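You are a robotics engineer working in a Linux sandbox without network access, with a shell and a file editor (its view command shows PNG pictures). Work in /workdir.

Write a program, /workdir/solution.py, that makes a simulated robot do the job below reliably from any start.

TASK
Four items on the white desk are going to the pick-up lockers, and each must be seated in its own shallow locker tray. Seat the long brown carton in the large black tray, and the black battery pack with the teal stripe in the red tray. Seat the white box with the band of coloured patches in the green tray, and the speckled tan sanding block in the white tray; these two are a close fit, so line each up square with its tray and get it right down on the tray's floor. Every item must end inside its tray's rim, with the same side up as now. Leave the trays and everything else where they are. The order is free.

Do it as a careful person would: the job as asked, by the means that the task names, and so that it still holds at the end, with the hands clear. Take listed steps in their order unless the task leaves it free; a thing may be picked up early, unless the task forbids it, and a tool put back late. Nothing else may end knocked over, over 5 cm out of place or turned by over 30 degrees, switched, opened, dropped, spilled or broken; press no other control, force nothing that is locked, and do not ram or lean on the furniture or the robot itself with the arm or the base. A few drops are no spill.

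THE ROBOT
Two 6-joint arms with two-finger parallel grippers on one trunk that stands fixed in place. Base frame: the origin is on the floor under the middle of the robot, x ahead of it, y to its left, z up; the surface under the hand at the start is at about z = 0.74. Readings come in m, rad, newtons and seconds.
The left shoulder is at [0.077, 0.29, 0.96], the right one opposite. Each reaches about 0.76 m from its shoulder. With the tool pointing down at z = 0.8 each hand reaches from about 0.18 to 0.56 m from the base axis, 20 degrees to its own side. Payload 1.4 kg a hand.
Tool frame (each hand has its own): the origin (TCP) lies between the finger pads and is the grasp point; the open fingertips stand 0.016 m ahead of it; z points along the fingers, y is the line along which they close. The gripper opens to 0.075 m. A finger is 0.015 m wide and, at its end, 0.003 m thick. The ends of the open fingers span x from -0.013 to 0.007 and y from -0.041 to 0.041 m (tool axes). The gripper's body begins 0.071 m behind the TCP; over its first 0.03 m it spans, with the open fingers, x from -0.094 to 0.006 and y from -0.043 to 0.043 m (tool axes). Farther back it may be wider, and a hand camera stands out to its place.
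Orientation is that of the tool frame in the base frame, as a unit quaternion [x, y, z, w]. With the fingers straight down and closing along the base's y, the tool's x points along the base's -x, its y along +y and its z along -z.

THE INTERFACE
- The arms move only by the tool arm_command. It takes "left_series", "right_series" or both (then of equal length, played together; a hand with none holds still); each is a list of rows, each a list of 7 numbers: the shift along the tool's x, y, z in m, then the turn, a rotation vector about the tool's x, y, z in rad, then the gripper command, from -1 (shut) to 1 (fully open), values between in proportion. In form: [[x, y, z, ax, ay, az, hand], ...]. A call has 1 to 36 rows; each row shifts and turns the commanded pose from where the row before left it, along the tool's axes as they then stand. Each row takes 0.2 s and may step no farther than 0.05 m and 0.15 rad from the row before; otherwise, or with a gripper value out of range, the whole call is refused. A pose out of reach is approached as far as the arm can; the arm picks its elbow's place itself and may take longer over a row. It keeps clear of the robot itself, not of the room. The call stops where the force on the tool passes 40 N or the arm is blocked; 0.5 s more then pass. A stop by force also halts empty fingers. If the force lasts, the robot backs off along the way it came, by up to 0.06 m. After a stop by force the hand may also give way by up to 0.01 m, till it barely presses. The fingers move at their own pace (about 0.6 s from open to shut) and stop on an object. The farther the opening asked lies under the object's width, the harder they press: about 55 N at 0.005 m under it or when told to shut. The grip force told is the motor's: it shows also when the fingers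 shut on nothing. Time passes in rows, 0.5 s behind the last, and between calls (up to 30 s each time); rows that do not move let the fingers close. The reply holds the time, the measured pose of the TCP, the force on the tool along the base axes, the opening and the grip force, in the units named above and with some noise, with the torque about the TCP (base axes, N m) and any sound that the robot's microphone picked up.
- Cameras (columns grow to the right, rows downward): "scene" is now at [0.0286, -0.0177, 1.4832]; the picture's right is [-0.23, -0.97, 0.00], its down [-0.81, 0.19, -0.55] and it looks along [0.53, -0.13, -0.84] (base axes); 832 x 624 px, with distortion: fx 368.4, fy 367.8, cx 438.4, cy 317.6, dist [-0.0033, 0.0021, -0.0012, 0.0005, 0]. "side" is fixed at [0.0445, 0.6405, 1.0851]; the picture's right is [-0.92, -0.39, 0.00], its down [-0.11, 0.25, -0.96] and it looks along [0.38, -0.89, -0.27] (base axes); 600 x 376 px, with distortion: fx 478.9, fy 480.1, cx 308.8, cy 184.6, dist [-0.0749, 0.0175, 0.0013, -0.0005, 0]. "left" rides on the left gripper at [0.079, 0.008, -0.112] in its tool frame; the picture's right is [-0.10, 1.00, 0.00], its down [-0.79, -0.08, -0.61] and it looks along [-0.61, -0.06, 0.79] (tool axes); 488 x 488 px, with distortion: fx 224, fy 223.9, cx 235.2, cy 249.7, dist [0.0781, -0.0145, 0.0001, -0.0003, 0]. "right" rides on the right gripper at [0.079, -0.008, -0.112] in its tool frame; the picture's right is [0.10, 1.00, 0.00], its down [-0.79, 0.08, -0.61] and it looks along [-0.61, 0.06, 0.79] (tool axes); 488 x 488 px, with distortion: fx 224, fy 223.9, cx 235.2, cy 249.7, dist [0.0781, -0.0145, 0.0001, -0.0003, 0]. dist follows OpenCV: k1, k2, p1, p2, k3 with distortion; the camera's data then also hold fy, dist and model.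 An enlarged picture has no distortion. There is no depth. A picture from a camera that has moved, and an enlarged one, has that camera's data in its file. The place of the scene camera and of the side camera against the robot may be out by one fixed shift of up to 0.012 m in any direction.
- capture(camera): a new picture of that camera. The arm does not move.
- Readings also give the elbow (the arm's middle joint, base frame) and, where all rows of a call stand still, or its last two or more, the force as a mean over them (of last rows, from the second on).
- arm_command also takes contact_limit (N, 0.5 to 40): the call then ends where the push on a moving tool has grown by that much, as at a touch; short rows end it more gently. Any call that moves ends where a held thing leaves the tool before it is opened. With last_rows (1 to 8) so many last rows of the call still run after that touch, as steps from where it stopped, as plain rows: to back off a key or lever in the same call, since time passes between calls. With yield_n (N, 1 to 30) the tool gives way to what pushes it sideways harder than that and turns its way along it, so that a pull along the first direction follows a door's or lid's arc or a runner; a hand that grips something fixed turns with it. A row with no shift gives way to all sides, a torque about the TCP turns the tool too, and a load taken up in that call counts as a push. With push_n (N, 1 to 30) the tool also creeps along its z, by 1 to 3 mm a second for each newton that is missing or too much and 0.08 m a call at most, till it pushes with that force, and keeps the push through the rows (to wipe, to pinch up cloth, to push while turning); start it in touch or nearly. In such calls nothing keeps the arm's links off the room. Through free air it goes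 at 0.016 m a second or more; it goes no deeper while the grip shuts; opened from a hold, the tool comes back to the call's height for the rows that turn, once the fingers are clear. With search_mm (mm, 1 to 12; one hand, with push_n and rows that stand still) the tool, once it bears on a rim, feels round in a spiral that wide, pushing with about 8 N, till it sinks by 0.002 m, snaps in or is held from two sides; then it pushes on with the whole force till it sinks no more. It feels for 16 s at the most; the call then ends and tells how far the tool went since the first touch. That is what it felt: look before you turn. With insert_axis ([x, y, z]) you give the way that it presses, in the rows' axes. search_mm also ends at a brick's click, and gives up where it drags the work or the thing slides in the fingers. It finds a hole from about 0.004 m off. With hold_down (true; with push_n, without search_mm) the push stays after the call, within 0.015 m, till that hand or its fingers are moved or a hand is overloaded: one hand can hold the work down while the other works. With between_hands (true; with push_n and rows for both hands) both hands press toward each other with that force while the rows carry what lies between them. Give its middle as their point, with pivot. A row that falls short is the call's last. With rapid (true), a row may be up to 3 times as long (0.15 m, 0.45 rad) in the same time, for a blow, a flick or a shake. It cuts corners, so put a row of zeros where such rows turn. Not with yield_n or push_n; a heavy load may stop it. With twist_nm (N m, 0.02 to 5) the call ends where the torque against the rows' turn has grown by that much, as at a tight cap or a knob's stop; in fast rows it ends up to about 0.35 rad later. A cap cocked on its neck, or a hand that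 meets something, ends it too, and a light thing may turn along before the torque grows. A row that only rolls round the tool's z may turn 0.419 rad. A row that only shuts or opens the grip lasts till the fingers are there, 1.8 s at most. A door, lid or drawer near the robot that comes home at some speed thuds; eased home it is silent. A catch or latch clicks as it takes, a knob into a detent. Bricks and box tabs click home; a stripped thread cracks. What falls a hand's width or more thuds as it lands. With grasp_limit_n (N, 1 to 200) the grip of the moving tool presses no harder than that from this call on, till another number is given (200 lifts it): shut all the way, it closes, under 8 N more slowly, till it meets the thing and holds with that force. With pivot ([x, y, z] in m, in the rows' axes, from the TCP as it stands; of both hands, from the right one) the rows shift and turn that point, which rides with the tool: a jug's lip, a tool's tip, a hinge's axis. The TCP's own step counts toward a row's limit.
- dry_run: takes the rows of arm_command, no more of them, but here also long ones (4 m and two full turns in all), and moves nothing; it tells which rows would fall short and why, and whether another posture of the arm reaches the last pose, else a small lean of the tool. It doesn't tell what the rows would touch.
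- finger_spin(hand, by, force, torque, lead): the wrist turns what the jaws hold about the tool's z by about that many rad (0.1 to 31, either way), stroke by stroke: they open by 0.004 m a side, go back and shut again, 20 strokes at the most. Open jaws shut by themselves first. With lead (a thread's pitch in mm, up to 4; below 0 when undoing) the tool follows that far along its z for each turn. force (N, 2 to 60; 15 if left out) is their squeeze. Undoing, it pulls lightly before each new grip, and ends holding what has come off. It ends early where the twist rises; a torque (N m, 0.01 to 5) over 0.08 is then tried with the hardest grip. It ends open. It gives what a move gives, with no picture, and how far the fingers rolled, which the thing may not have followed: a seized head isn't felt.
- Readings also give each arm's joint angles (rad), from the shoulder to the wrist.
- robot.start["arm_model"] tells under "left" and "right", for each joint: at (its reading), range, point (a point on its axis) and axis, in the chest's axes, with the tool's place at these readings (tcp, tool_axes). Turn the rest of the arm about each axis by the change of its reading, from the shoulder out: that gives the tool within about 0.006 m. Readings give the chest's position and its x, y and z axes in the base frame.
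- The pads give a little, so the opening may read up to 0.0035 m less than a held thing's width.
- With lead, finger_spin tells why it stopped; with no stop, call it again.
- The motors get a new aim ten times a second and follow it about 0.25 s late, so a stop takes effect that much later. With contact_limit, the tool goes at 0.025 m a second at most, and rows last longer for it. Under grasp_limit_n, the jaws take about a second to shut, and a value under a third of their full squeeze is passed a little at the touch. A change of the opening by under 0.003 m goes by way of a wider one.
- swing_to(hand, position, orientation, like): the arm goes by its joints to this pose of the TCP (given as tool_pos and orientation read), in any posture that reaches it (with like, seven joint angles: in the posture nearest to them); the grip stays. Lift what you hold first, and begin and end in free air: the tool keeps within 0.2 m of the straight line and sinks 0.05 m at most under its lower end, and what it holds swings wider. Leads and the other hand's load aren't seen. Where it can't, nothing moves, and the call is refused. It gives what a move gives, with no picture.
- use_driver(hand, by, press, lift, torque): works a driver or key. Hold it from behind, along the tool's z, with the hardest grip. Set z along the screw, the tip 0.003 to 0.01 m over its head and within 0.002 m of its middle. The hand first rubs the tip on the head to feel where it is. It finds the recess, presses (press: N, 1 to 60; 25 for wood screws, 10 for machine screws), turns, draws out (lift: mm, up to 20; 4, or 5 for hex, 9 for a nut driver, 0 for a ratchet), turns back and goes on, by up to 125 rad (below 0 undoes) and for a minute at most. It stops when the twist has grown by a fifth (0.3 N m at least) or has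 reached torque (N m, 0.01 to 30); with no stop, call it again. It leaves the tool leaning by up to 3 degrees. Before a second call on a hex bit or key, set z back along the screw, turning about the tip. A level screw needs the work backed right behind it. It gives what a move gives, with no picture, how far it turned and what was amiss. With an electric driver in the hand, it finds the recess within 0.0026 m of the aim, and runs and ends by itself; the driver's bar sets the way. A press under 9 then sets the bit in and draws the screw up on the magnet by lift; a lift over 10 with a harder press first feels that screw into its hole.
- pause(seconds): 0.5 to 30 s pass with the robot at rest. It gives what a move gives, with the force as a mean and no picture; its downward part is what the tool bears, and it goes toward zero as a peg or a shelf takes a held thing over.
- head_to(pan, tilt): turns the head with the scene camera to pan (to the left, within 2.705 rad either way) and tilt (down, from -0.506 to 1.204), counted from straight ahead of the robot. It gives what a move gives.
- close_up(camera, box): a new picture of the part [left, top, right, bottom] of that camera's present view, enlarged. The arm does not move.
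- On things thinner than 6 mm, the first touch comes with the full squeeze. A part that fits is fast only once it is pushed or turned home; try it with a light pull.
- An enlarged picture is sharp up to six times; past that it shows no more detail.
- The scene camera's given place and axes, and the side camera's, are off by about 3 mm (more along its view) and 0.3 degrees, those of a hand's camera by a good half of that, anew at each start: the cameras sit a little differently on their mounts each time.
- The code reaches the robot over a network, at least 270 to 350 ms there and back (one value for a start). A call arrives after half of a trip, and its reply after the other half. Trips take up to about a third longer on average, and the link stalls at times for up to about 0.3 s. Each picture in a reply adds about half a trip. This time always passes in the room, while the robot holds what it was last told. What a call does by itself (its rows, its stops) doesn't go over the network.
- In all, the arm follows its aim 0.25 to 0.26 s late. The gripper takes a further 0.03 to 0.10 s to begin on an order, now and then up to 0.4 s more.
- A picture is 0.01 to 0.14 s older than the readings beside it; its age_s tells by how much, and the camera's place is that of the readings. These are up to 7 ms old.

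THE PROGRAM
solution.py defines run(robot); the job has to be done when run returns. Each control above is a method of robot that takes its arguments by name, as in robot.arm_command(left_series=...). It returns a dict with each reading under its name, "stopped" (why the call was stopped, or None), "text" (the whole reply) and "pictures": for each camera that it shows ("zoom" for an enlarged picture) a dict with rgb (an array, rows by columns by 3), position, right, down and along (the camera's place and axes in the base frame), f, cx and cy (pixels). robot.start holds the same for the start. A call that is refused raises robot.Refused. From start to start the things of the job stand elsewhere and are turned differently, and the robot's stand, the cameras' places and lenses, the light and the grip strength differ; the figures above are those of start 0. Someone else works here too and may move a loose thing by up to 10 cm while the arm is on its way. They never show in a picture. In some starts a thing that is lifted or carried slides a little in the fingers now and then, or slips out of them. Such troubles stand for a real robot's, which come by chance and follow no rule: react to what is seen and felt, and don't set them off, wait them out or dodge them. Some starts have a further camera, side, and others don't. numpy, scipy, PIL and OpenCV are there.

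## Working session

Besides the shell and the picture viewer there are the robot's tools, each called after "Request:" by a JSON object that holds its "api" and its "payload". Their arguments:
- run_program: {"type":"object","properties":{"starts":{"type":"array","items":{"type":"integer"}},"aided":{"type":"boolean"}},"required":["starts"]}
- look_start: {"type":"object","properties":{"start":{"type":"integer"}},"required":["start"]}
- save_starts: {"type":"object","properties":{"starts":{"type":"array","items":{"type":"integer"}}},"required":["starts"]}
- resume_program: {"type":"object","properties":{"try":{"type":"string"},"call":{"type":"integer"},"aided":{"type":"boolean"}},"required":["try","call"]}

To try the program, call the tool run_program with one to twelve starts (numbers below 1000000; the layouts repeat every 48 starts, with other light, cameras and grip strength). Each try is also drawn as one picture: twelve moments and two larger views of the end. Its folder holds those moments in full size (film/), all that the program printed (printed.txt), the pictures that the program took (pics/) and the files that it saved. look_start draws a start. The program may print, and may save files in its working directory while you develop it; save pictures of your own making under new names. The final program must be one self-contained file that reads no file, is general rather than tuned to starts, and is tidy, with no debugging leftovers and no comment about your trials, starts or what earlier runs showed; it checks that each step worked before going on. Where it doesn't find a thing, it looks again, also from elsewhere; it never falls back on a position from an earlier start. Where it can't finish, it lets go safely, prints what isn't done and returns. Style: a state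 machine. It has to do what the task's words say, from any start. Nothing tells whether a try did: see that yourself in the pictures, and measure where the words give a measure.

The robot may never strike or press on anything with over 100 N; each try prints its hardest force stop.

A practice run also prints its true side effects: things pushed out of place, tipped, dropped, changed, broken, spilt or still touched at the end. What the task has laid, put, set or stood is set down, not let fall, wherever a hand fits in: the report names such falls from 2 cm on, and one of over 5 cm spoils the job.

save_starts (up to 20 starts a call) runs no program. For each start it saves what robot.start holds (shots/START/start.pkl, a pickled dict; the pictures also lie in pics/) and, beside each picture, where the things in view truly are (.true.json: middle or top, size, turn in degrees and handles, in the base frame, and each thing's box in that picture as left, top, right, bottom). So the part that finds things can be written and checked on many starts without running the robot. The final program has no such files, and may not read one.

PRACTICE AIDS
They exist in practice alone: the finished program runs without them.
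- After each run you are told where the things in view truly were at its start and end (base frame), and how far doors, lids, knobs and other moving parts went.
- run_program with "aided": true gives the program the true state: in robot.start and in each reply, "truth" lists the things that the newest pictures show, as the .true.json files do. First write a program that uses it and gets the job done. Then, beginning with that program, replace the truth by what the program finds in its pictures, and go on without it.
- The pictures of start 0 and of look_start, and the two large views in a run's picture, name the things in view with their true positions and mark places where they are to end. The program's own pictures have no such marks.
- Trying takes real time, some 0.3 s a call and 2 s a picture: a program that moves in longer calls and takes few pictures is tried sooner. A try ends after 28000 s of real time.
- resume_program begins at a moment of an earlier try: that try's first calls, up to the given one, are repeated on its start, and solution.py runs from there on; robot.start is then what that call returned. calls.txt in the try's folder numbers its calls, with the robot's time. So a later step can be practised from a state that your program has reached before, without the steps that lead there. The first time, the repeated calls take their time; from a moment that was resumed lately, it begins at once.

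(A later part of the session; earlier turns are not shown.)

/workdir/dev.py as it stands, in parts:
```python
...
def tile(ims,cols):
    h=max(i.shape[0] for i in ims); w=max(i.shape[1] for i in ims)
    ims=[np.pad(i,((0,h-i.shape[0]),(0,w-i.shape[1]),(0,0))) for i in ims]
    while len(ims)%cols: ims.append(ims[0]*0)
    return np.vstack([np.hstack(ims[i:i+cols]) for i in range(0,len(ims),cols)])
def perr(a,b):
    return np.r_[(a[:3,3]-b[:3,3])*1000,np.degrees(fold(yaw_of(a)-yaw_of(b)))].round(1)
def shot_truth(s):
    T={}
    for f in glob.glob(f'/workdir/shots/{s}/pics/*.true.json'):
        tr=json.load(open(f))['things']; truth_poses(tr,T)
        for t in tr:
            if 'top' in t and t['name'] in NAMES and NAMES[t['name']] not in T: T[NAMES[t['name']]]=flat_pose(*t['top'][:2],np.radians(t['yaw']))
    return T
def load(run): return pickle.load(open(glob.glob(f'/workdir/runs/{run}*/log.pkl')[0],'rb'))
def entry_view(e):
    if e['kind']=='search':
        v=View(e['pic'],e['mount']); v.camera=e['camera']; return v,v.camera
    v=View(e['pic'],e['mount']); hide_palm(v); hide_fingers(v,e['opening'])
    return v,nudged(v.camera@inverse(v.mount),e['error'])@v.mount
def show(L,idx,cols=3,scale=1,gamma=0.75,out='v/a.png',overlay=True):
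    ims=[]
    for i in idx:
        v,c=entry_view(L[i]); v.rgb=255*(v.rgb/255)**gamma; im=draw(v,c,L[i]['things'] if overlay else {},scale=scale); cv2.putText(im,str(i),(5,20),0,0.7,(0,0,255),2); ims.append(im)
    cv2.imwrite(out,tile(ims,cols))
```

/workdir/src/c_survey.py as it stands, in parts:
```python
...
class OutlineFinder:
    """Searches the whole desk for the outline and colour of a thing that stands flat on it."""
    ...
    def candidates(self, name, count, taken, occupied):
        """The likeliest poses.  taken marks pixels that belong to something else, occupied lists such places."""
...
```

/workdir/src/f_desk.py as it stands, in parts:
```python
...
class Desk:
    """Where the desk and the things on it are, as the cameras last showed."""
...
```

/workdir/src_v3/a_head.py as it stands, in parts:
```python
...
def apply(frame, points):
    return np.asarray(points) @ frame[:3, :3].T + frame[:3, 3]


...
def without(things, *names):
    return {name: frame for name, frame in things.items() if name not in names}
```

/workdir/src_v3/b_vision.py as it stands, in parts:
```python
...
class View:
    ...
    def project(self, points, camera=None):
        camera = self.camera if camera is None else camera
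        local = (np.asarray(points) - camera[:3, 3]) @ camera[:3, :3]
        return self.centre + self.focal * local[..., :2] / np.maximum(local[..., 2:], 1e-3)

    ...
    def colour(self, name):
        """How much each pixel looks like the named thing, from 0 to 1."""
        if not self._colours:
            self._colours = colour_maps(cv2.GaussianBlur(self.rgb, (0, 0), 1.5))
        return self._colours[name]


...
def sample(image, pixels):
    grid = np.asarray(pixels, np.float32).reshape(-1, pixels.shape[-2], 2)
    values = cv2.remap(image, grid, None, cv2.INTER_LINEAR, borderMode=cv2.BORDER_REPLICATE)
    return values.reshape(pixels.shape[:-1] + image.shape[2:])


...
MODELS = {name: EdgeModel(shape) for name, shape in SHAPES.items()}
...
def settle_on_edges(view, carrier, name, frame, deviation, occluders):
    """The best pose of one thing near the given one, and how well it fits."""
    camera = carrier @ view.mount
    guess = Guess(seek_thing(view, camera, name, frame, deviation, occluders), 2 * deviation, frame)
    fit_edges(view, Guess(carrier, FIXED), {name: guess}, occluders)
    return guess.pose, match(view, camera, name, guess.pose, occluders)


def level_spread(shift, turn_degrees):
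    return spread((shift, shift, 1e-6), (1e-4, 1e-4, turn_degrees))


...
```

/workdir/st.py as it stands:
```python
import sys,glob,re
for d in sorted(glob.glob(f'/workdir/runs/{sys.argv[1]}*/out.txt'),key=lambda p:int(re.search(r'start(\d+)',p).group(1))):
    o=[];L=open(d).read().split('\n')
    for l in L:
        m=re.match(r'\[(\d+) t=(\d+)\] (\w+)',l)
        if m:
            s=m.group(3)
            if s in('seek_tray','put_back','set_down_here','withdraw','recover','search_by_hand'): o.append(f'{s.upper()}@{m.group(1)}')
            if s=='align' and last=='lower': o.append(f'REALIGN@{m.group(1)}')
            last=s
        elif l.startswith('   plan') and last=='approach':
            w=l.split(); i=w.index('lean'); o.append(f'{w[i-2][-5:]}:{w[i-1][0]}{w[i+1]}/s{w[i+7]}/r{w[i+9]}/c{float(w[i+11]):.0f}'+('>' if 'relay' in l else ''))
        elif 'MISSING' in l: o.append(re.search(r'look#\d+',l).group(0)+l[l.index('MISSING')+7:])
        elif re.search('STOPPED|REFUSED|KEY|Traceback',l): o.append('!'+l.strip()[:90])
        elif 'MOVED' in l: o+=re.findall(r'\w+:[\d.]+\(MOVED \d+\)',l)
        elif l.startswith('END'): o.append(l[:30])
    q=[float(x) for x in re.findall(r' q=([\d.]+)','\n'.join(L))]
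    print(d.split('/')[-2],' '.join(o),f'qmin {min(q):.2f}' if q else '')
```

Request:
{"api": "run_program", "payload": {"starts": [16,19,1,2,4,6,9,13], "aided": true}}

```text
start 16: the program ran to its end; ended at 480 s after 298 calls; force stops 0; side effects: none; picture: runs/012_start16/film.png
truly, at the start (base frame, m): small carton middle [0.388, -0.062, 0.766], turned -12.0 degrees; scrap tray top [0.418, -0.228, 0.744], turned -167.0 degrees; box of colour swatches middle [0.51, 0.045, 0.762], turned 0.0 degrees; pass tray top [0.37, 0.045, 0.744], turned 0.0 degrees; sanding block middle [0.507, 0.155, 0.755], turned -58.0 degrees; bearing tray top [0.37, 0.145, 0.744], turned 0.0 degrees; battery pack middle [0.693, 0.025, 0.765], turned -147.0 degrees; reject tray top [0.678, -0.093, 0.744], turned 15.0 degrees; bearing tray middle [0.37, 0.145, 0.748], turned 0.0 degrees; pass tray middle [0.37, 0.045, 0.748], turned 0.0 degrees; printed feather ornament middle [0.467, 0.327, 0.804], turned -30.0 degrees; scrap tray middle [0.418, -0.228, 0.75], turned -167.0 degrees; computer mouse middle [0.515, 0.4, 0.763], turned -65.0 degrees; hair spray can cap middle [0.485, 0.5, 0.963], turned -82.0 degrees; hair spray can middle [0.485, 0.5, 0.855], turned -82.0 degrees; table lamp middle [0.695, 0.456, 0.981], turned -76.0 degrees
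truly, at the end (base frame, m): small carton middle [0.417, -0.225, 0.77], turned 14.0 degrees; scrap tray top [0.418, -0.228, 0.744], turned -167.0 degrees; box of colour swatches middle [0.367, 0.046, 0.766], turned 0.0 degrees; pass tray top [0.37, 0.045, 0.744], turned 0.0 degrees; sanding block middle [0.371, 0.145, 0.759], turned 1.0 degrees; bearing tray top [0.372, 0.145, 0.744], turned 1.0 degrees; battery pack middle [0.676, -0.094, 0.769], turned -77.0 degrees; reject tray top [0.678, -0.093, 0.744], turned 15.0 degrees; left tent flap middle [0.361, -0.577, 1.138], turned to 0.0 degrees (shut 0.0, open 88.0); hair spray can cap middle [0.485, 0.5, 0.963], turned -82.0 degrees; printed feather ornament middle [0.467, 0.327, 0.804], turned -30.0 degrees; bearing tray middle [0.372, 0.145, 0.748], turned 1.0 degrees; scrap tray middle [0.418, -0.228, 0.75], turned -167.0 degrees; hair spray can middle [0.485, 0.5, 0.855], turned -82.0 degrees; left tent hem middle [0.361, -0.578, 0.78], turned to 0.0 degrees (shut 0.0, open 88.0); pass tray middle [0.37, 0.045, 0.748], turned 0.0 degrees
truly, parts that move: left tent flap turns from 0 (shut) to 88 (open) degrees: 0 at the start, 0 to 0 on the way, 0 at the end; left tent left zip slides from 0 (shut) to 637 (open) mm: 0 at the start, 0 to 0 on the way, 0 at the end; left tent hem turns from 0 (shut) to 88 (open) degrees: 0 at the start, 0 to 0 on the way, 0 at the end; table lamp switch turns from -19 (shut) to 19 (open) degrees: 19 at the start, 19 to 19 on the way, 19 at the end; computer tower power button slides from 0 (shut) to 3 (open) mm: -0 at the start, -0 to -0 on the way, -0 at the end
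All four items are seated.

start 19: the program ran to its end; ended at 549 s after 325 calls; force stops 0; side effects: none; picture: runs/012_start19/film.png
truly, at the start (base frame, m): small carton middle [0.376, -0.151, 0.766], turned -176.0 degrees; scrap tray top [0.41, -0.278, 0.744], turned 16.0 degrees; box of colour swatches middle [0.495, -0.038, 0.762], turned 170.0 degrees; pass tray top [0.365, -0.015, 0.744], turned -3.0 degrees; sanding block middle [0.617, 0.11, 0.755], turned -91.0 degrees; bearing tray top [0.37, 0.095, 0.744], turned 0.0 degrees; battery pack middle [0.685, -0.058, 0.765], turned -117.0 degrees; reject tray top [0.61, -0.197, 0.744], turned 14.0 degrees; bearing tray middle [0.37, 0.095, 0.748], turned 0.0 degrees; pass tray middle [0.365, -0.015, 0.748], turned -3.0 degrees; printed feather ornament middle [0.467, 0.277, 0.804], turned -30.0 degrees; scrap tray middle [0.41, -0.278, 0.75], turned 16.0 degrees; computer mouse middle [0.515, 0.35, 0.763], turned -65.0 degrees; reject tray middle [0.61, -0.197, 0.748], turned 14.0 degrees; hair spray can cap middle [0.485, 0.45, 0.963], turned -82.0 degrees; hair spray can middle [0.485, 0.45, 0.855], turned -82.0 degrees
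truly, at the end (base frame, m): small carton middle [0.409, -0.276, 0.77], turned -165.0 degrees; scrap tray top [0.41, -0.278, 0.744], turned 16.0 degrees; box of colour swatches middle [0.326, -0.003, 0.766], turned 174.0 degrees; pass tray top [0.326, -0.003, 0.744], turned -5.0 degrees; sanding block middle [0.371, 0.096, 0.759], turned -179.0 degrees; bearing tray top [0.371, 0.101, 0.744], turned 1.0 degrees; battery pack middle [0.609, -0.197, 0.769], turned -75.0 degrees; reject tray top [0.61, -0.197, 0.744], turned 14.0 degrees; hair spray can cap middle [0.485, 0.45, 0.963], turned -82.0 degrees; left tent flap middle [0.361, -0.627, 1.138], turned to 0.0 degrees (shut 0.0, open 88.0); scrap tray middle [0.41, -0.278, 0.75], turned 16.0 degrees; printed feather ornament middle [0.467, 0.277, 0.804], turned -30.0 degrees; hair spray can middle [0.485, 0.45, 0.855], turned -82.0 degrees; bearing tray middle [0.371, 0.101, 0.748], turned 1.0 degrees; computer mouse middle [0.515, 0.35, 0.763], turned -65.0 degrees; pass tray middle [0.326, -0.003, 0.748], turned -5.0 degrees
truly, parts that move: left tent flap turns from 0 (shut) to 88 (open) degrees: 0 at the start, 0 to 0 on the way, 0 at the end; left tent left zip slides from 0 (shut) to 637 (open) mm: 0 at the start, 0 to 0 on the way, 0 at the end; table lamp switch turns from -19 (shut) to 19 (open) degrees: 19 at the start, 19 to 19 on the way, 19 at the end; left tent hem turns from 0 (shut) to 88 (open) degrees: 0 at the start, 0 to 0 on the way, 0 at the end
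All four items are seated.

start 1: the program ran to its end; ended at 1570 s after 875 calls; force stops 0; side effects: none; picture: runs/012_start1/film.png
truly, at the start (base frame, m): small carton middle [0.423, -0.088, 0.766], turned -173.0 degrees; scrap tray top [0.539, -0.211, 0.744], turned 175.0 degrees; box of colour swatches middle [0.562, 0.065, 0.762], turned -172.0 degrees; pass tray top [0.37, 0.045, 0.744], turned 0.0 degrees; sanding block middle [0.522, 0.166, 0.755], turned 174.0 degrees; bearing tray top [0.37, 0.145, 0.744], turned 0.0 degrees; battery pack middle [0.691, 0.04, 0.765], turned -82.0 degrees; reject tray top [0.57, -0.07, 0.744], turned -90.0 degrees; bearing tray middle [0.37, 0.145, 0.748], turned 0.0 degrees; pass tray middle [0.37, 0.045, 0.748], turned 0.0 degrees; printed feather ornament middle [0.467, 0.327, 0.804], turned -30.0 degrees; scrap tray middle [0.539, -0.211, 0.75], turned 175.0 degrees; reject tray middle [0.57, -0.07, 0.748], turned -90.0 degrees; computer mouse middle [0.515, 0.4, 0.763], turned -65.0 degrees; hair spray can cap middle [0.485, 0.5, 0.963], turned -82.0 degrees; hair spray can middle [0.485, 0.5, 0.855], turned -82.0 degrees
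truly, at the end (base frame, m): small carton middle [0.542, -0.208, 0.77], turned 176.0 degrees; scrap tray top [0.539, -0.211, 0.744], turned 175.0 degrees; box of colour swatches middle [0.371, 0.044, 0.766], turned -179.0 degrees; pass tray top [0.37, 0.045, 0.744], turned 0.0 degrees; sanding block middle [0.358, -0.096, 0.755], turned 132.0 degrees; bearing tray top [0.371, 0.179, 0.744], turned -1.0 degrees; battery pack middle [0.567, -0.071, 0.769], turned -179.0 degrees; reject tray top [0.57, -0.07, 0.744], turned -90.0 degrees; left tent flap middle [0.361, -0.577, 1.138], turned to 0.0 degrees (shut 0.0, open 88.0); hair spray can cap middle [0.485, 0.5, 0.963], turned -82.0 degrees; printed feather ornament middle [0.467, 0.327, 0.804], turned -30.0 degrees; bearing tray middle [0.371, 0.179, 0.748], turned -1.0 degrees; hair spray can middle [0.485, 0.5, 0.855], turned -82.0 degrees; left tent hem middle [0.361, -0.578, 0.78], turned to 0.0 degrees (shut 0.0, open 88.0); pass tray middle [0.37, 0.045, 0.748], turned 0.0 degrees; computer mouse middle [0.515, 0.4, 0.763], turned -65.0 degrees
truly, parts that move: left tent flap turns from 0 (shut) to 88 (open) degrees: 0 at the start, 0 to 0 on the way, 0 at the end; left tent hem turns from 0 (shut) to 88 (open) degrees: 0 at the start, 0 to 0 on the way, 0 at the end; left tent left zip slides from 0 (shut) to 637 (open) mm: 0 at the start, 0 to 0 on the way, 0 at the end; table lamp switch turns from -19 (shut) to 19 (open) degrees: 19 at the start, 19 to 19 on the way, 19 at the end
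Not done: the sanding block is not seated in the white tray.

start 2: the program ran to its end; ended at 460 s after 273 calls; force stops 0; side effects: none; picture: runs/012_start2/film.png
truly, at the start (base frame, m): small carton middle [0.418, -0.067, 0.766], turned -15.0 degrees; scrap tray top [0.435, -0.225, 0.744], turned -2.0 degrees; box of colour swatches middle [0.559, 0.005, 0.762], turned -90.0 degrees; pass tray top [0.37, 0.045, 0.744], turned 0.0 degrees; sanding block middle [0.582, 0.131, 0.755], turned 8.0 degrees; bearing tray top [0.357, 0.153, 0.744], turned 178.0 degrees; battery pack middle [0.694, 0.029, 0.765], turned -47.0 degrees; reject tray top [0.679, -0.084, 0.744], turned -9.0 degrees; bearing tray middle [0.357, 0.153, 0.748], turned 178.0 degrees; pass tray middle [0.37, 0.045, 0.748], turned 0.0 degrees; scrap tray middle [0.435, -0.225, 0.75], turned -2.0 degrees; printed feather ornament middle [0.467, 0.327, 0.804], turned -30.0 degrees; computer mouse middle [0.515, 0.4, 0.763], turned -65.0 degrees; hair spray can cap middle [0.485, 0.5, 0.963], turned -82.0 degrees; left tent flap middle [0.361, -0.577, 1.138], turned to 0.0 degrees (shut 0.0, open 88.0)
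truly, at the end (base frame, m): small carton middle [0.435, -0.224, 0.77], turned -2.0 degrees; scrap tray top [0.435, -0.225, 0.744], turned -2.0 degrees; box of colour swatches middle [0.368, 0.044, 0.766], turned -180.0 degrees; pass tray top [0.37, 0.045, 0.744], turned 0.0 degrees; sanding block middle [0.357, 0.152, 0.759], turned -2.0 degrees; bearing tray top [0.357, 0.153, 0.744], turned 178.0 degrees; battery pack middle [0.678, -0.082, 0.769], turned -99.0 degrees; reject tray top [0.679, -0.084, 0.744], turned -9.0 degrees; left tent flap middle [0.361, -0.577, 1.138], turned to 0.0 degrees (shut 0.0, open 88.0); hair spray can cap middle [0.485, 0.5, 0.963], turned -82.0 degrees; printed feather ornament middle [0.467, 0.327, 0.804], turned -30.0 degrees; scrap tray middle [0.435, -0.225, 0.75], turned -2.0 degrees; bearing tray middle [0.357, 0.153, 0.748], turned 178.0 degrees; hair spray can middle [0.485, 0.5, 0.855], turned -82.0 degrees; left tent hem middle [0.361, -0.578, 0.78], turned to 0.0 degrees (shut 0.0, open 88.0)
truly, parts that move: left tent flap turns from 0 (shut) to 88 (open) degrees: 0 at the start, 0 to 0 on the way, 0 at the end; left tent hem turns from 0 (shut) to 88 (open) degrees: 0 at the start, 0 to 0 on the way, 0 at the end; table lamp switch turns from -19 (shut) to 19 (open) degrees: 19 at the start, 19 to 19 on the way, 19 at the end
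All four items are seated.

start 4: the program ran to its end; ended at 472 s after 293 calls; force stops 0; side effects: none; picture: runs/012_start4/film.png
truly, at the start (base frame, m): small carton middle [0.406, -0.128, 0.766], turned -151.0 degrees; scrap tray top [0.42, -0.26, 0.744], turned 0.0 degrees; box of colour swatches middle [0.51, -0.005, 0.762], turned 0.0 degrees; pass tray top [0.37, -0.005, 0.744], turned 0.0 degrees; sanding block middle [0.604, 0.107, 0.755], turned -23.0 degrees; bearing tray top [0.37, 0.115, 0.744], turned 9.0 degrees; battery pack middle [0.64, 0.01, 0.765], turned -90.0 degrees; reject tray top [0.616, -0.124, 0.744], turned 112.0 degrees; scrap tray middle [0.42, -0.26, 0.75], turned 0.0 degrees; bearing tray middle [0.37, 0.115, 0.748], turned 9.0 degrees; pass tray middle [0.37, -0.005, 0.748], turned 0.0 degrees; printed feather ornament middle [0.467, 0.277, 0.804], turned -30.0 degrees; reject tray middle [0.616, -0.124, 0.748], turned 112.0 degrees; computer mouse middle [0.515, 0.35, 0.763], turned -65.0 degrees; hair spray can cap middle [0.485, 0.45, 0.963], turned -82.0 degrees; hair spray can middle [0.485, 0.45, 0.855], turned -82.0 degrees
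truly, at the end (base frame, m): small carton middle [0.424, -0.261, 0.77], turned 180.0 degrees; scrap tray top [0.42, -0.26, 0.744], turned 0.0 degrees; box of colour swatches middle [0.371, -0.003, 0.766], turned 1.0 degrees; pass tray top [0.369, -0.005, 0.744], turned -1.0 degrees; sanding block middle [0.374, 0.115, 0.759], turned 11.0 degrees; bearing tray top [0.373, 0.114, 0.744], turned 10.0 degrees; battery pack middle [0.611, -0.126, 0.769], turned -159.0 degrees; reject tray top [0.616, -0.124, 0.744], turned 112.0 degrees; hair spray can cap middle [0.485, 0.45, 0.963], turned -82.0 degrees; printed feather ornament middle [0.467, 0.277, 0.804], turned -30.0 degrees; left tent flap middle [0.361, -0.627, 1.138], turned to 0.0 degrees (shut 0.0, open 88.0); hair spray can middle [0.485, 0.45, 0.855], turned -82.0 degrees; scrap tray middle [0.42, -0.26, 0.75], turned 0.0 degrees; bearing tray middle [0.373, 0.114, 0.748], turned 10.0 degrees; computer mouse middle [0.515, 0.35, 0.763], turned -65.0 degrees
truly, parts that move: left tent flap turns from 0 (shut) to 88 (open) degrees: 0 at the start, 0 to 0 on the way, 0 at the end; table lamp switch turns from -19 (shut) to 19 (open) degrees: 19 at the start, 19 to 19 on the way, 19 at the end; computer tower power button slides from 0 (shut) to 3 (open) mm: -0 at the start, -0 to -0 on the way, -0 at the end; left tent hem turns from 0 (shut) to 88 (open) degrees: 0 at the start, 0 to 0 on the way, 0 at the end
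All four items are seated.

start 6: the program ran to its end; ended at 353 s after 220 calls; force stops 0; side effects: none; picture: runs/012_start6/film.png
truly, at the start (base frame, m): small carton middle [0.383, -0.13, 0.766], turned 171.0 degrees; scrap tray top [0.451, -0.256, 0.744], turned -175.0 degrees; box of colour swatches middle [0.46, -0.005, 0.762], turned 0.0 degrees; pass tray top [0.32, -0.005, 0.744], turned 0.0 degrees; sanding block middle [0.479, 0.102, 0.755], turned -81.0 degrees; bearing tray top [0.32, 0.095, 0.744], turned 0.0 degrees; battery pack middle [0.583, 0.067, 0.765], turned 88.0 degrees; reject tray top [0.601, -0.071, 0.744], turned -162.0 degrees; bearing tray middle [0.32, 0.095, 0.748], turned 0.0 degrees; scrap tray middle [0.451, -0.256, 0.75], turned -175.0 degrees; pass tray middle [0.32, -0.005, 0.748], turned 0.0 degrees; printed feather ornament middle [0.417, 0.277, 0.804], turned -30.0 degrees; reject tray middle [0.601, -0.071, 0.748], turned -162.0 degrees; computer mouse middle [0.465, 0.35, 0.763], turned -65.0 degrees; hair spray can cap middle [0.435, 0.45, 0.963], turned -82.0 degrees; hair spray can middle [0.435, 0.45, 0.855], turned -82.0 degrees
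truly, at the end (base frame, m): small carton middle [0.45, -0.257, 0.77], turned -175.0 degrees; scrap tray top [0.451, -0.256, 0.744], turned -175.0 degrees; box of colour swatches middle [0.319, -0.005, 0.766], turned 0.0 degrees; pass tray top [0.32, -0.005, 0.744], turned 0.0 degrees; sanding block middle [0.319, 0.095, 0.759], turned 0.0 degrees; bearing tray top [0.321, 0.095, 0.744], turned 0.0 degrees; battery pack middle [0.6, -0.073, 0.769], turned 108.0 degrees; reject tray top [0.601, -0.071, 0.744], turned -162.0 degrees; hair spray can cap middle [0.435, 0.45, 0.963], turned -82.0 degrees; printed feather ornament middle [0.417, 0.277, 0.804], turned -30.0 degrees; left tent flap middle [0.311, -0.627, 1.138], turned to 0.0 degrees (shut 0.0, open 88.0); hair spray can middle [0.435, 0.45, 0.855], turned -82.0 degrees; scrap tray middle [0.451, -0.256, 0.75], turned -175.0 degrees; bearing tray middle [0.321, 0.095, 0.748], turned 0.0 degrees; computer mouse middle [0.465, 0.35, 0.763], turned -65.0 degrees; padded mailer middle [0.511, 0.528, 0.843], turned -38.0 degrees
truly, parts that move: left tent flap turns from 0 (shut) to 88 (open) degrees: 0 at the start, 0 to 0 on the way, 0 at the end; table lamp switch turns from -19 (shut) to 19 (open) degrees: 19 at the start, 19 to 19 on the way, 19 at the end; left tent hem turns from 0 (shut) to 88 (open) degrees: 0 at the start, 0 to 0 on the way, 0 at the end
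All four items are seated.

start 9: the program ran to its end; ended at 474 s after 301 calls; force stops 0; side effects: reject tray was pushed out of place; picture: runs/012_start9/film.png
truly, at the start (base frame, m): small carton middle [0.404, -0.07, 0.766], turned -169.0 degrees; scrap tray top [0.42, -0.21, 0.744], turned 0.0 degrees; box of colour swatches middle [0.519, 0.038, 0.762], turned -1.0 degrees; pass tray top [0.37, 0.045, 0.744], turned 0.0 degrees; sanding block middle [0.541, 0.145, 0.755], turned 33.0 degrees; bearing tray top [0.37, 0.145, 0.744], turned 0.0 degrees; battery pack middle [0.678, 0.07, 0.765], turned -59.0 degrees; reject tray top [0.672, -0.096, 0.744], turned -143.0 degrees; bearing tray middle [0.37, 0.145, 0.748], turned 0.0 degrees; printed feather ornament middle [0.467, 0.327, 0.804], turned -30.0 degrees; pass tray middle [0.37, 0.045, 0.748], turned 0.0 degrees; scrap tray middle [0.42, -0.21, 0.75], turned 0.0 degrees; computer mouse middle [0.515, 0.4, 0.763], turned -65.0 degrees; hair spray can cap middle [0.485, 0.5, 0.963], turned -82.0 degrees; hair spray can middle [0.485, 0.5, 0.855], turned -82.0 degrees; table lamp middle [0.695, 0.456, 0.981], turned -76.0 degrees
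truly, at the end (base frame, m): small carton middle [0.42, -0.21, 0.77], turned 180.0 degrees; scrap tray top [0.42, -0.21, 0.744], turned 0.0 degrees; box of colour swatches middle [0.369, 0.044, 0.766], turned 0.0 degrees; pass tray top [0.37, 0.045, 0.744], turned 0.0 degrees; sanding block middle [0.369, 0.144, 0.759], turned 1.0 degrees; bearing tray top [0.371, 0.145, 0.744], turned 1.0 degrees; battery pack middle [0.693, -0.133, 0.769], turned -62.0 degrees; reject tray top [0.692, -0.143, 0.744], turned -152.0 degrees; left tent flap middle [0.361, -0.577, 1.138], turned to 0.0 degrees (shut 0.0, open 88.0); hair spray can cap middle [0.485, 0.5, 0.963], turned -82.0 degrees; printed feather ornament middle [0.467, 0.327, 0.804], turned -30.0 degrees; bearing tray middle [0.371, 0.145, 0.748], turned 1.0 degrees; scrap tray middle [0.42, -0.21, 0.75], turned 0.0 degrees; hair spray can middle [0.485, 0.5, 0.855], turned -82.0 degrees; left tent hem middle [0.361, -0.578, 0.78], turned to 0.0 degrees (shut 0.0, open 88.0); pass tray middle [0.37, 0.045, 0.748], turned 0.0 degrees
truly, parts that move: left tent flap turns from 0 (shut) to 88 (open) degrees: 0 at the start, 0 to 0 on the way, 0 at the end; left tent hem turns from 0 (shut) to 88 (open) degrees: 0 at the start, 0 to 0 on the way, 0 at the end; table lamp switch turns from -19 (shut) to 19 (open) degrees: 19 at the start, 19 to 19 on the way, 19 at the end
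All four items are seated.

start 13: the program ran to its end; ended at 344 s after 216 calls; force stops 0; side effects: none; picture: runs/012_start13/film.png
truly, at the start (base frame, m): small carton middle [0.326, -0.053, 0.766], turned -177.0 degrees; scrap tray top [0.346, -0.231, 0.744], turned 23.0 degrees; box of colour swatches middle [0.48, 0.054, 0.762], turned 21.0 degrees; pass tray top [0.32, 0.045, 0.744], turned 0.0 degrees; sanding block middle [0.548, 0.165, 0.755], turned -16.0 degrees; bearing tray top [0.32, 0.145, 0.744], turned 0.0 degrees; battery pack middle [0.599, -0.025, 0.765], turned 155.0 degrees; reject tray top [0.557, -0.13, 0.744], turned 176.0 degrees; pass tray middle [0.32, 0.045, 0.748], turned 0.0 degrees; bearing tray middle [0.32, 0.145, 0.748], turned 0.0 degrees; scrap tray middle [0.346, -0.231, 0.75], turned 23.0 degrees; printed feather ornament middle [0.417, 0.327, 0.804], turned -30.0 degrees; reject tray middle [0.557, -0.13, 0.748], turned 176.0 degrees; computer mouse middle [0.465, 0.4, 0.763], turned -65.0 degrees; hair spray can cap middle [0.435, 0.5, 0.963], turned -82.0 degrees; hair spray can middle [0.435, 0.5, 0.855], turned -82.0 degrees
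truly, at the end (base frame, m): small carton middle [0.348, -0.232, 0.77], turned -157.0 degrees; scrap tray top [0.346, -0.231, 0.744], turned 23.0 degrees; box of colour swatches middle [0.319, 0.047, 0.766], turned 0.0 degrees; pass tray top [0.32, 0.045, 0.744], turned 0.0 degrees; sanding block middle [0.324, 0.143, 0.759], turned 1.0 degrees; bearing tray top [0.325, 0.145, 0.744], turned 1.0 degrees; battery pack middle [0.556, -0.129, 0.769], turned 86.0 degrees; reject tray top [0.557, -0.13, 0.744], turned 176.0 degrees; left tent flap middle [0.311, -0.577, 1.138], turned to 0.0 degrees (shut 0.0, open 88.0); hair spray can cap middle [0.435, 0.5, 0.963], turned -82.0 degrees; printed feather ornament middle [0.417, 0.327, 0.804], turned -30.0 degrees; scrap tray middle [0.346, -0.231, 0.75], turned 23.0 degrees; hair spray can middle [0.435, 0.5, 0.855], turned -82.0 degrees; bearing tray middle [0.325, 0.145, 0.748], turned 1.0 degrees; left tent hem middle [0.311, -0.578, 0.78], turned to 0.0 degrees (shut 0.0, open 88.0); computer mouse middle [0.465, 0.4, 0.763], turned -65.0 degrees
truly, parts that move: left tent flap turns from 0 (shut) to 88 (open) degrees: 0 at the start, 0 to 0 on the way, 0 at the end; left tent left zip slides from 0 (shut) to 637 (open) mm: 0 at the start, 0 to 0 on the way, 0 at the end; left tent hem turns from 0 (shut) to 88 (open) degrees: 0 at the start, 0 to 0 on the way, 0 at the end; table lamp switch turns from -19 (shut) to 19 (open) degrees: 19 at the start, 19 to 19 on the way, 19 at the end
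All four items are seated.
```

```bash
cd /workdir && python st.py 012
```

```text
012_start1 SEARCH_BY_HAND@15 look#3 {'white box'} look#7 {'white box'} WITHDRAW@31 SEARCH_BY_HAND@48 look#15 {'sanding block'} WITHDRAW@63 whox:0.55(MOVED 10) SEARCH_BY_HAND@80 box:l25/s0/r143/c4 PUT_BACK@117 SET_DOWN_HERE@117 WITHDRAW@122 look#30 {'white box'} WITHDRAW@143 arton:r25/s0/r156/c2 !STOPPED 179 stopped in row 3 (right hand): the held thing left the tool; the commanded pos RECOVER@179 WITHDRAW@181 arton:r25/s0/r162/c3 look#52 {'sanding block'} WITHDRAW@255 block:l10/s0/r182/c2 WITHDRAW@289 whay:0.71(MOVED 34) ttery:l55/s7/r18/c10 RECOVER@330 WITHDRAW@331 ttery:l55/s7/r20/c9 RECOVER@368 WITHDRAW@369 ttery:l55/s7/r20/c9 RECOVER@411 WITHDRAW@413 look#80 {'white box'} WITHDRAW@434 box:l20/s0/r100/c2 look#87 {'red tray'} whox:0.59(MOVED 218) block:r15/s0/r82/c10> box:l35/s0/r51/c3 block:r5/s0/r144/c10> block:r35/s0/r157/c8 PUT_BACK@674 block:r35/s0/r157/c7 PUT_BACK@722 ttery:l55/s7/r27/c9 block:r40/s0/r159/c9 PUT_BACK@819 block:r35/s0/r162/c8 PUT_BACK@864 !STOPPED 865 stopped in row 2 (right hand): the held thing left the tool; the commanded pos RECOVER@865 WITHDRAW@866 END calls 875 t 1568.9 cpu 237 qmin 0.23
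012_start2 box:l40/s10/r25/c8 look#2 {'white box'} WITHDRAW@22 whox:0.75(MOVED 60) box:r30/s0/r39/c4 block:l30/s0/r44/c3 arton:r15/s0/r124/c4 ttery:r55/s0/r15/c8 END calls 273 t 459.4 cpu 41.9 qmin 0.45
012_start4 box:r25/s0/r45/c3 !STOPPED 38 stopped in row 2 (right hand): the held thing left the tool; the commanded pose RECOVER@38 WITHDRAW@39 box:r30/s0/r60/c3 block:l30/s0/r70/c3 arton:r15/s0/r162/c2 ttery:l55/s0/r69/c7 END calls 293 t 471.5 cpu 41.9 qmin 0.51
012_start6 box:r15/s0/r61/c4 block:l5/s0/r42/c4 arton:r10/s0/r170/c2 ttery:r50/s0/r27/c5 END calls 220 t 352.9 cpu 34.1 qmin 0.44
012_start9 box:l20/s0/r44/c4 block:l20/s0/r45/c3 look#11 {'sanding block'} WITHDRAW@75 sack:0.68(MOVED 85) block:l20/s0/r43/c3 arton:r15/s0/r125/c2 ttery:r55/s7/r4/c20 look#38 {'red tray'} SEEK_TRAY@239 reay:0.49(MOVED 50) !STOPPED 289 stopped in row 2 (right hand): the arm was blocked (forearm on something outsi RECOVER@289 WITHDRAW@290 END calls 301 t 473.1 cpu 42.6 qmin 0.10
012_start13 box:l20/s0/r59/c3 block:l25/s0/r69/c3 arton:r-5/s0/r108/c4 ttery:r40/s0/r27/c4 END calls 216 t 343.9 cpu 35.5 qmin 0.34
012_start16 box:l25/s0/r78/c4 block:l10/s0/r58/c3 arton:r5/s0/r105/c4 ttery:l55/s7/r17/c21> ttery:r50/s0/r117/c5 END calls 298 t 479.5 cpu 41.7 qmin 0.45
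012_start19 box:r20/s0/r64/c2 look#5 {'green tray'} SEEK_TRAY@38 gray:0.44(MOVED 44) block:l-5/s14/r6/c19 look#13 {'sanding block'} WITHDRAW@82 sack:0.65(MOVED 74) block:l-5/s7/r23/c6 arton:r5/s0/r171/c3 ttery:r40/s16/r16/c17 !STOPPED 241 stopped in row 1 (right hand): the held thing left the tool; the commanded pos RECOVER@241 WITHDRAW@242 ttery:r40/s10/r8/c14 END calls 325 t 548.7 cpu 50.2 qmin 0.10
```

```bash
cd /workdir && grep -v ' mv \| lag ' runs/012_start1/out.txt | cut -c1-200 | sed -n 1,62p; python -c "
from dev import *
L=load('012_start1'); show(L,[0],1,1.0,gamma=1.3,out='v/b.png'); show(L,[3,7],2,0.8,gamma=1.3,out='v/c.png')
cv2.imwrite('v/a.png',np.hstack([cv2.imread('v/b.png')[:624],np.vstack([cv2.resize(cv2.imread('v/c.png'),(640,320)),np.zeros((304,640,3),np.uint8)])]))
"
```

```text
[0 t=0] survey 
   search#0 gray:0.67 reay:0.63 blay:0.54 caon:0.68 bary:0.78 whay:0.63 whox:0.53
   search#1 gray:0.66 reay:0.63 blay:0.53 caon:0.66 bary:0.73 whay:0.59 whox:0.53
   search#2 gray:0.67 reay:0.62 blay:0.53 caon:0.64 bary:0.75 whay:0.61 whox:0.51
   seated [] unseen ['sanding block'] hard set()
[15 t=27] search_by_hand 
   look#3 q=0.62 err [ 1.7 -6.6  8.5]mm [ 1.5 -0.7 -1.8]d reay:0.67/121 blay:0.59/70 caon:0.66/38 bary:0.67/85 whox:0.25/77 MISSING {'white box'}
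   search#4 gray:0.00 reay:0.66 blay:0.61 caon:0.67 bary:0.67 whay:0.00 whox:0.25
   look#5 q=0.61 err [ 1.9 -4.8  3.5]mm [ 1.1 -3.3  3.7]d gray:0.79/8 reay:0.63/107 blay:0.54/117 caon:0.84/28 bary:0.73/55 whox:0.37/17
   search#6 gray:0.76 reay:0.63 blay:0.53 caon:0.83 bary:0.72 whay:0.00 whox:0.32 sack:0.75
[28 t=65] choose 
   plan white box left lean 25 along -19 z 36 skew 0 spare 143 cost 3.7 
[28 t=65] approach white box
   look#7 q=0.54 err [ 0.2 -5.5 15.5]mm [ 2.4  0.5 -1.4]d gray:0.22/11 reay:0.61/66 bary:0.73/30 whay:0.55/28 whox:0.30/62 sack:0.13/22 MISSING {'white box'}
[31 t=73] withdraw white box
[37 t=81] survey 
   search#8 gray:0.67 reay:0.63 blay:0.53 caon:0.69 bary:0.78 whay:0.62 whox:0.53
   search#9 gray:0.65 reay:0.63 blay:0.53 caon:0.63 bary:0.73 whay:0.60 whox:0.52
   search#10 gray:0.64 reay:0.62 blay:0.53 caon:0.66 bary:0.79 whay:0.63 whox:0.54
   seated [] unseen ['sanding block'] hard {'white box'}
[48 t=99] search_by_hand white box
   look#11 q=0.61 err [ 0.7 -7.   7.4]mm [ 1.7 -1.2 -1.8]d reay:0.67/118 blay:0.60/65 caon:0.66/36 bary:0.65/85 whox:0.24/77
   search#12 gray:0.00 reay:0.68 blay:0.62 caon:0.66 bary:0.65 whay:0.00 whox:0.23
   look#13 q=0.62 err [ 1.1 -4.4  3. ]mm [ 1.3 -3.3  3.8]d gray:0.75/14 reay:0.63/107 blay:0.56/155 caon:0.82/31 bary:0.75/42 whox:0.33/14
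   search#14 gray:0.72 reay:0.64 blay:0.55 caon:0.81 bary:0.73 whay:0.00 whox:0.37 sack:0.79
[60 t=135] choose 
   plan white box left lean 25 along -29 z 36 skew 0 spare 148 cost 4.2 
[60 t=135] approach white box
   look#15 q=0.52 err [ 3.3 -0.2  7.9]mm [ 1.2 -0.9 -2.3]d gray:0.76/14 reay:0.62/73 bary:0.74/32 whay:0.55/37 whox:0.30/62 sack:0.18/25 MISSING {'sanding block'}
[63 t=142] withdraw white box
[69 t=151] survey 
   search#16 gray:0.65 reay:0.61 blay:0.54 caon:0.68 bary:0.78 whay:0.62 whox:0.55(MOVED 10)
   search#17 gray:0.67 reay:0.64 blay:0.54 caon:0.65 bary:0.74 whay:0.61 whox:0.52
   search#18 gray:0.66 reay:0.62 blay:0.53 caon:0.67 bary:0.77 whay:0.61 whox:0.55
   seated [] unseen ['sanding block'] hard {'white box'}
[80 t=169] search_by_hand white box
   look#19 q=0.61 err [ 1.3 -6.2  7.7]mm [ 1.4 -1.  -2. ]d gray:0.84/20 reay:0.67/118 blay:0.58/78 caon:0.66/44 bary:0.64/85 whox:0.26/77
   search#20 gray:0.84 reay:0.67 blay:0.58 caon:0.67 bary:0.64 whay:0.00 whox:0.26
   look#21 q=0.60 err [ 0.5 -4.8  2.1]mm [ 1.4 -3.4  3.7]d gray:0.75/15 reay:0.63/107 blay:0.56/152 caon:0.78/31 bary:0.70/38 whox:0.31/14
   search#22 gray:0.76 reay:0.64 blay:0.58 caon:0.78 bary:0.71 whay:0.00 whox:0.32 sack:0.76
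[92 t=205] choose 
   plan white box left lean 25 along -29 z 36 skew 0 spare 150 cost 4.2 
[92 t=205] approach white box
   look#23 q=0.54 err [ 2.1 -3.5  3.7]mm [ 1.2 -1.6 -1.8]d gray:0.78/15 reay:0.65/74 bary:0.71/36 whay:0.73/34 whox:0.22/62 sack:0.09/22
   plan white box left lean 25 along -19 z 36 skew 0 spare 143 cost 3.6 
[97 t=216] descend white box
   look#24 q=0.52 err [ 1.5 -1.9  9.2]mm [ 2.2 -1.1 -1.3]d reay:0.58/53 bary:0.72/20 whay:0.62/32 whox:0.29/62 sack:0.17/17
   look#25 q=0.47 err [ 1.1 -2.2  5.3]mm [ 0.9 -0.7 -2. ]d reay:0.60/20 whay:0.71/35 whox:0.11/46
[112 t=237] grasp white box
   width 0.0617 24.3
[114 t=240] lift white box
   look#26 q=0.50 err [ 0.8 -0.6  4.9]mm [ 0.9 -0.6 -1.8]d reay:0.48/39 whay:0.68/32 sack:0.22/10
[117 t=243] carry white box
[117 t=243] put_back white box
[117 t=243] set_down_here white box
[122 t=250] withdraw white box
[128 t=259] survey 
   search#27 gray:0.65 reay:0.64 blay:0.53 caon:0.68 bary:0.79 whay:0.64 whox:0.54
   search#28 gray:0.67 reay:0.63 blay:0.53 caon:0.64 bary:0.77 whay:0.61 whox:0.54
   search#29 gray:0.65 reay:0.63 blay:0.52 caon:0.65 bary:0.76 whay:0.61 whox:0.56
   seated [] unseen ['sanding block'] hard set()
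[139 t=276] choose 
```

View /workdir/v/a.png

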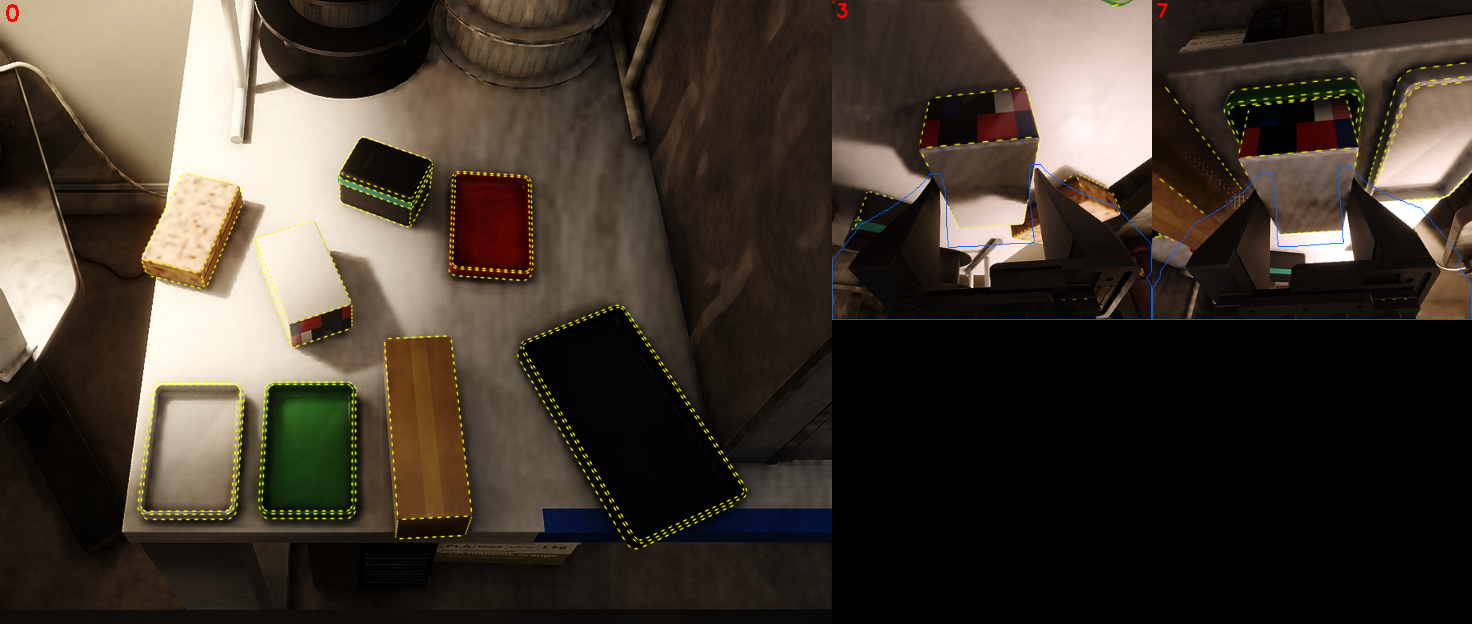

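```bash
cd /workdir && sed -i "s#glob.glob(f'/workdir/runs/{run}\*/log.pkl')\[0\]#f'/workdir/runs/{run}/log.pkl'#" dev.py && python -c "
from dev import *
L=load('012_start1'); show(L,[0],1,1.0,gamma=1.3,out='v/b.png'); show(L,[3,7],1,0.64,gamma=1.3,out='v/c.png')
cv2.imwrite('v/a.png',tile([cv2.imread('v/b.png')],1)); a=cv2.imread('v/b.png'); c=cv2.imread('v/c.png'); cv2.imwrite('v/a.png',np.hstack([a[:624],c[:624]]))
"
```

```text
(no output)
```

View /workdir/v/a.png

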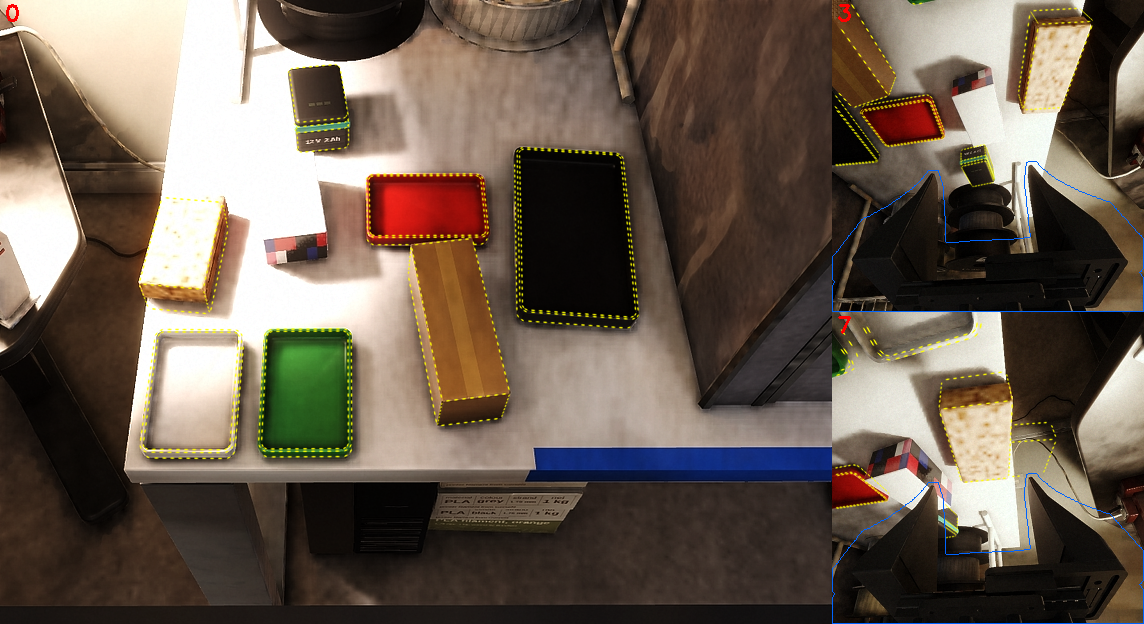

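```bash
cd /workdir && cat > d1.py <<'EOF'
from dev import *
np.set_printoptions(precision=2)
L=load('012_start1')
T=shot_truth(1)
for i in (0,1,2):
    e=L[i]; v,c=entry_view(e)
    print('view',i,'desk',[v.smooth[tuple(v.project([x,y,.74]).astype(int)[::-1])].round().tolist() for x,y in((.33,-.2),(.45,.1),(.62,.12))])
e=L[0]; v,c=entry_view(e)
for n in ('sanding block','white box'):
    px=v.project(apply(T[n],MODELS[n].face)); print(n,np.percentile(sample(v.smooth,px),[10,50,90],axis=0).round().tolist(),'colour',sample(v.colour(n),px).mean(), 'white',sample(v.colour('white box'),px).mean())
    f,m=settle_on_edges(v,v.camera,n,T[n],level_spread(.004,2),without(e['things'],'white box')); print(m,perr(f,T[n]))
    D=Desk(); D.corner=e['corner']; F=OutlineFinder(v,D.within)
    tk=v.hidden.copy()
    for k in F.candidates(n,5,tk,[e['things'][o][:2,3] for o in('carton','battery')]):
        f,m=settle_on_edges(v,v.camera,n,k,level_spread(.004,2),without(e['things'],'white box')); print('   ',perr(f,T[n]),m)
im=np.hstack([v.rgb[130:330,120:360,::-1]]+[np.dstack([255*v.colour(n)[130:330,120:360]]*3) for n in('sanding block','white box')]).astype('uint8')
cv2.imwrite('v/a.png',cv2.resize(im,None,fx=2,fy=2,interpolation=cv2.INTER_CUBIC))
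EOF
python d1.py
```

```text
view 0 desk [[190.0, 177.0, 166.0], [255.0, 255.0, 255.0], [255.0, 255.0, 255.0]]
view 1 desk [[191.0, 178.0, 167.0], [254.0, 254.0, 254.0], [255.0, 255.0, 255.0]]
view 2 desk [[187.0, 173.0, 162.0], [254.0, 255.0, 255.0], [254.0, 255.0, 255.0]]
sanding block [[254.0, 254.0, 245.0], [255.0, 255.0, 252.0], [255.0, 255.0, 255.0]] colour 0.10224998 white 0.967468
Match(edges=0.5263256613303668, colour=1.0, count=62.14634146341464) [ 3.5 -0.9  0.  -0.2]
    [-27.3 -21.6  -0.   -1. ] Match(edges=0.3060233283240964, colour=0.8884042501449585, count=58.14634146341463)
    [ -52.5 -256.8   -0.    12.9] Match(edges=0.767954074430136, colour=1.0, count=8.0)
    [-133.5 -266.6   -0.     8.7] Match(edges=0.19807985836654052, colour=0.1213151216506958, count=26.073170731707314)
    [-141.2 -244.8   -0.    59.8] Match(edges=0.1472043312984569, colour=0.547164797782898, count=41.58536585365853)
    [-41.6 -19.8  -0.   -1.4] Match(edges=0.2963635953426542, colour=0.9131736755371094, count=60.14634146341463)
white box [[254.0, 254.0, 254.0], [255.0, 255.0, 255.0], [255.0, 255.0, 255.0]] colour 1.0 white 1.0
Match(edges=0.5038879725344895, colour=1.0, count=61.88235294117647) [ 4.8 -1.6  0.   0.7]
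    [-211.2   63.5   -0.    -7.6] Match(edges=0.4619339778382448, colour=0.9173305034637451, count=76.58823529411765)
    [-51.8  97.    0.  -13.6] Match(edges=0.5259160855173021, colour=1.0, count=76.58823529411765)
    [-240.5   61.2   -0.    81.7] Match(edges=0.3732935402072736, colour=0.996017575263977, count=75.58823529411765)
    [-211.1   69.5   -0.    -9.3] Match(edges=0.48473454002563104, colour=0.9756408929824829, count=61.58823529411765)
    [-240.9   83.1    0.    83.2] Match(edges=0.40371905557036064, colour=0.9336525797843933, count=76.58823529411765)
```

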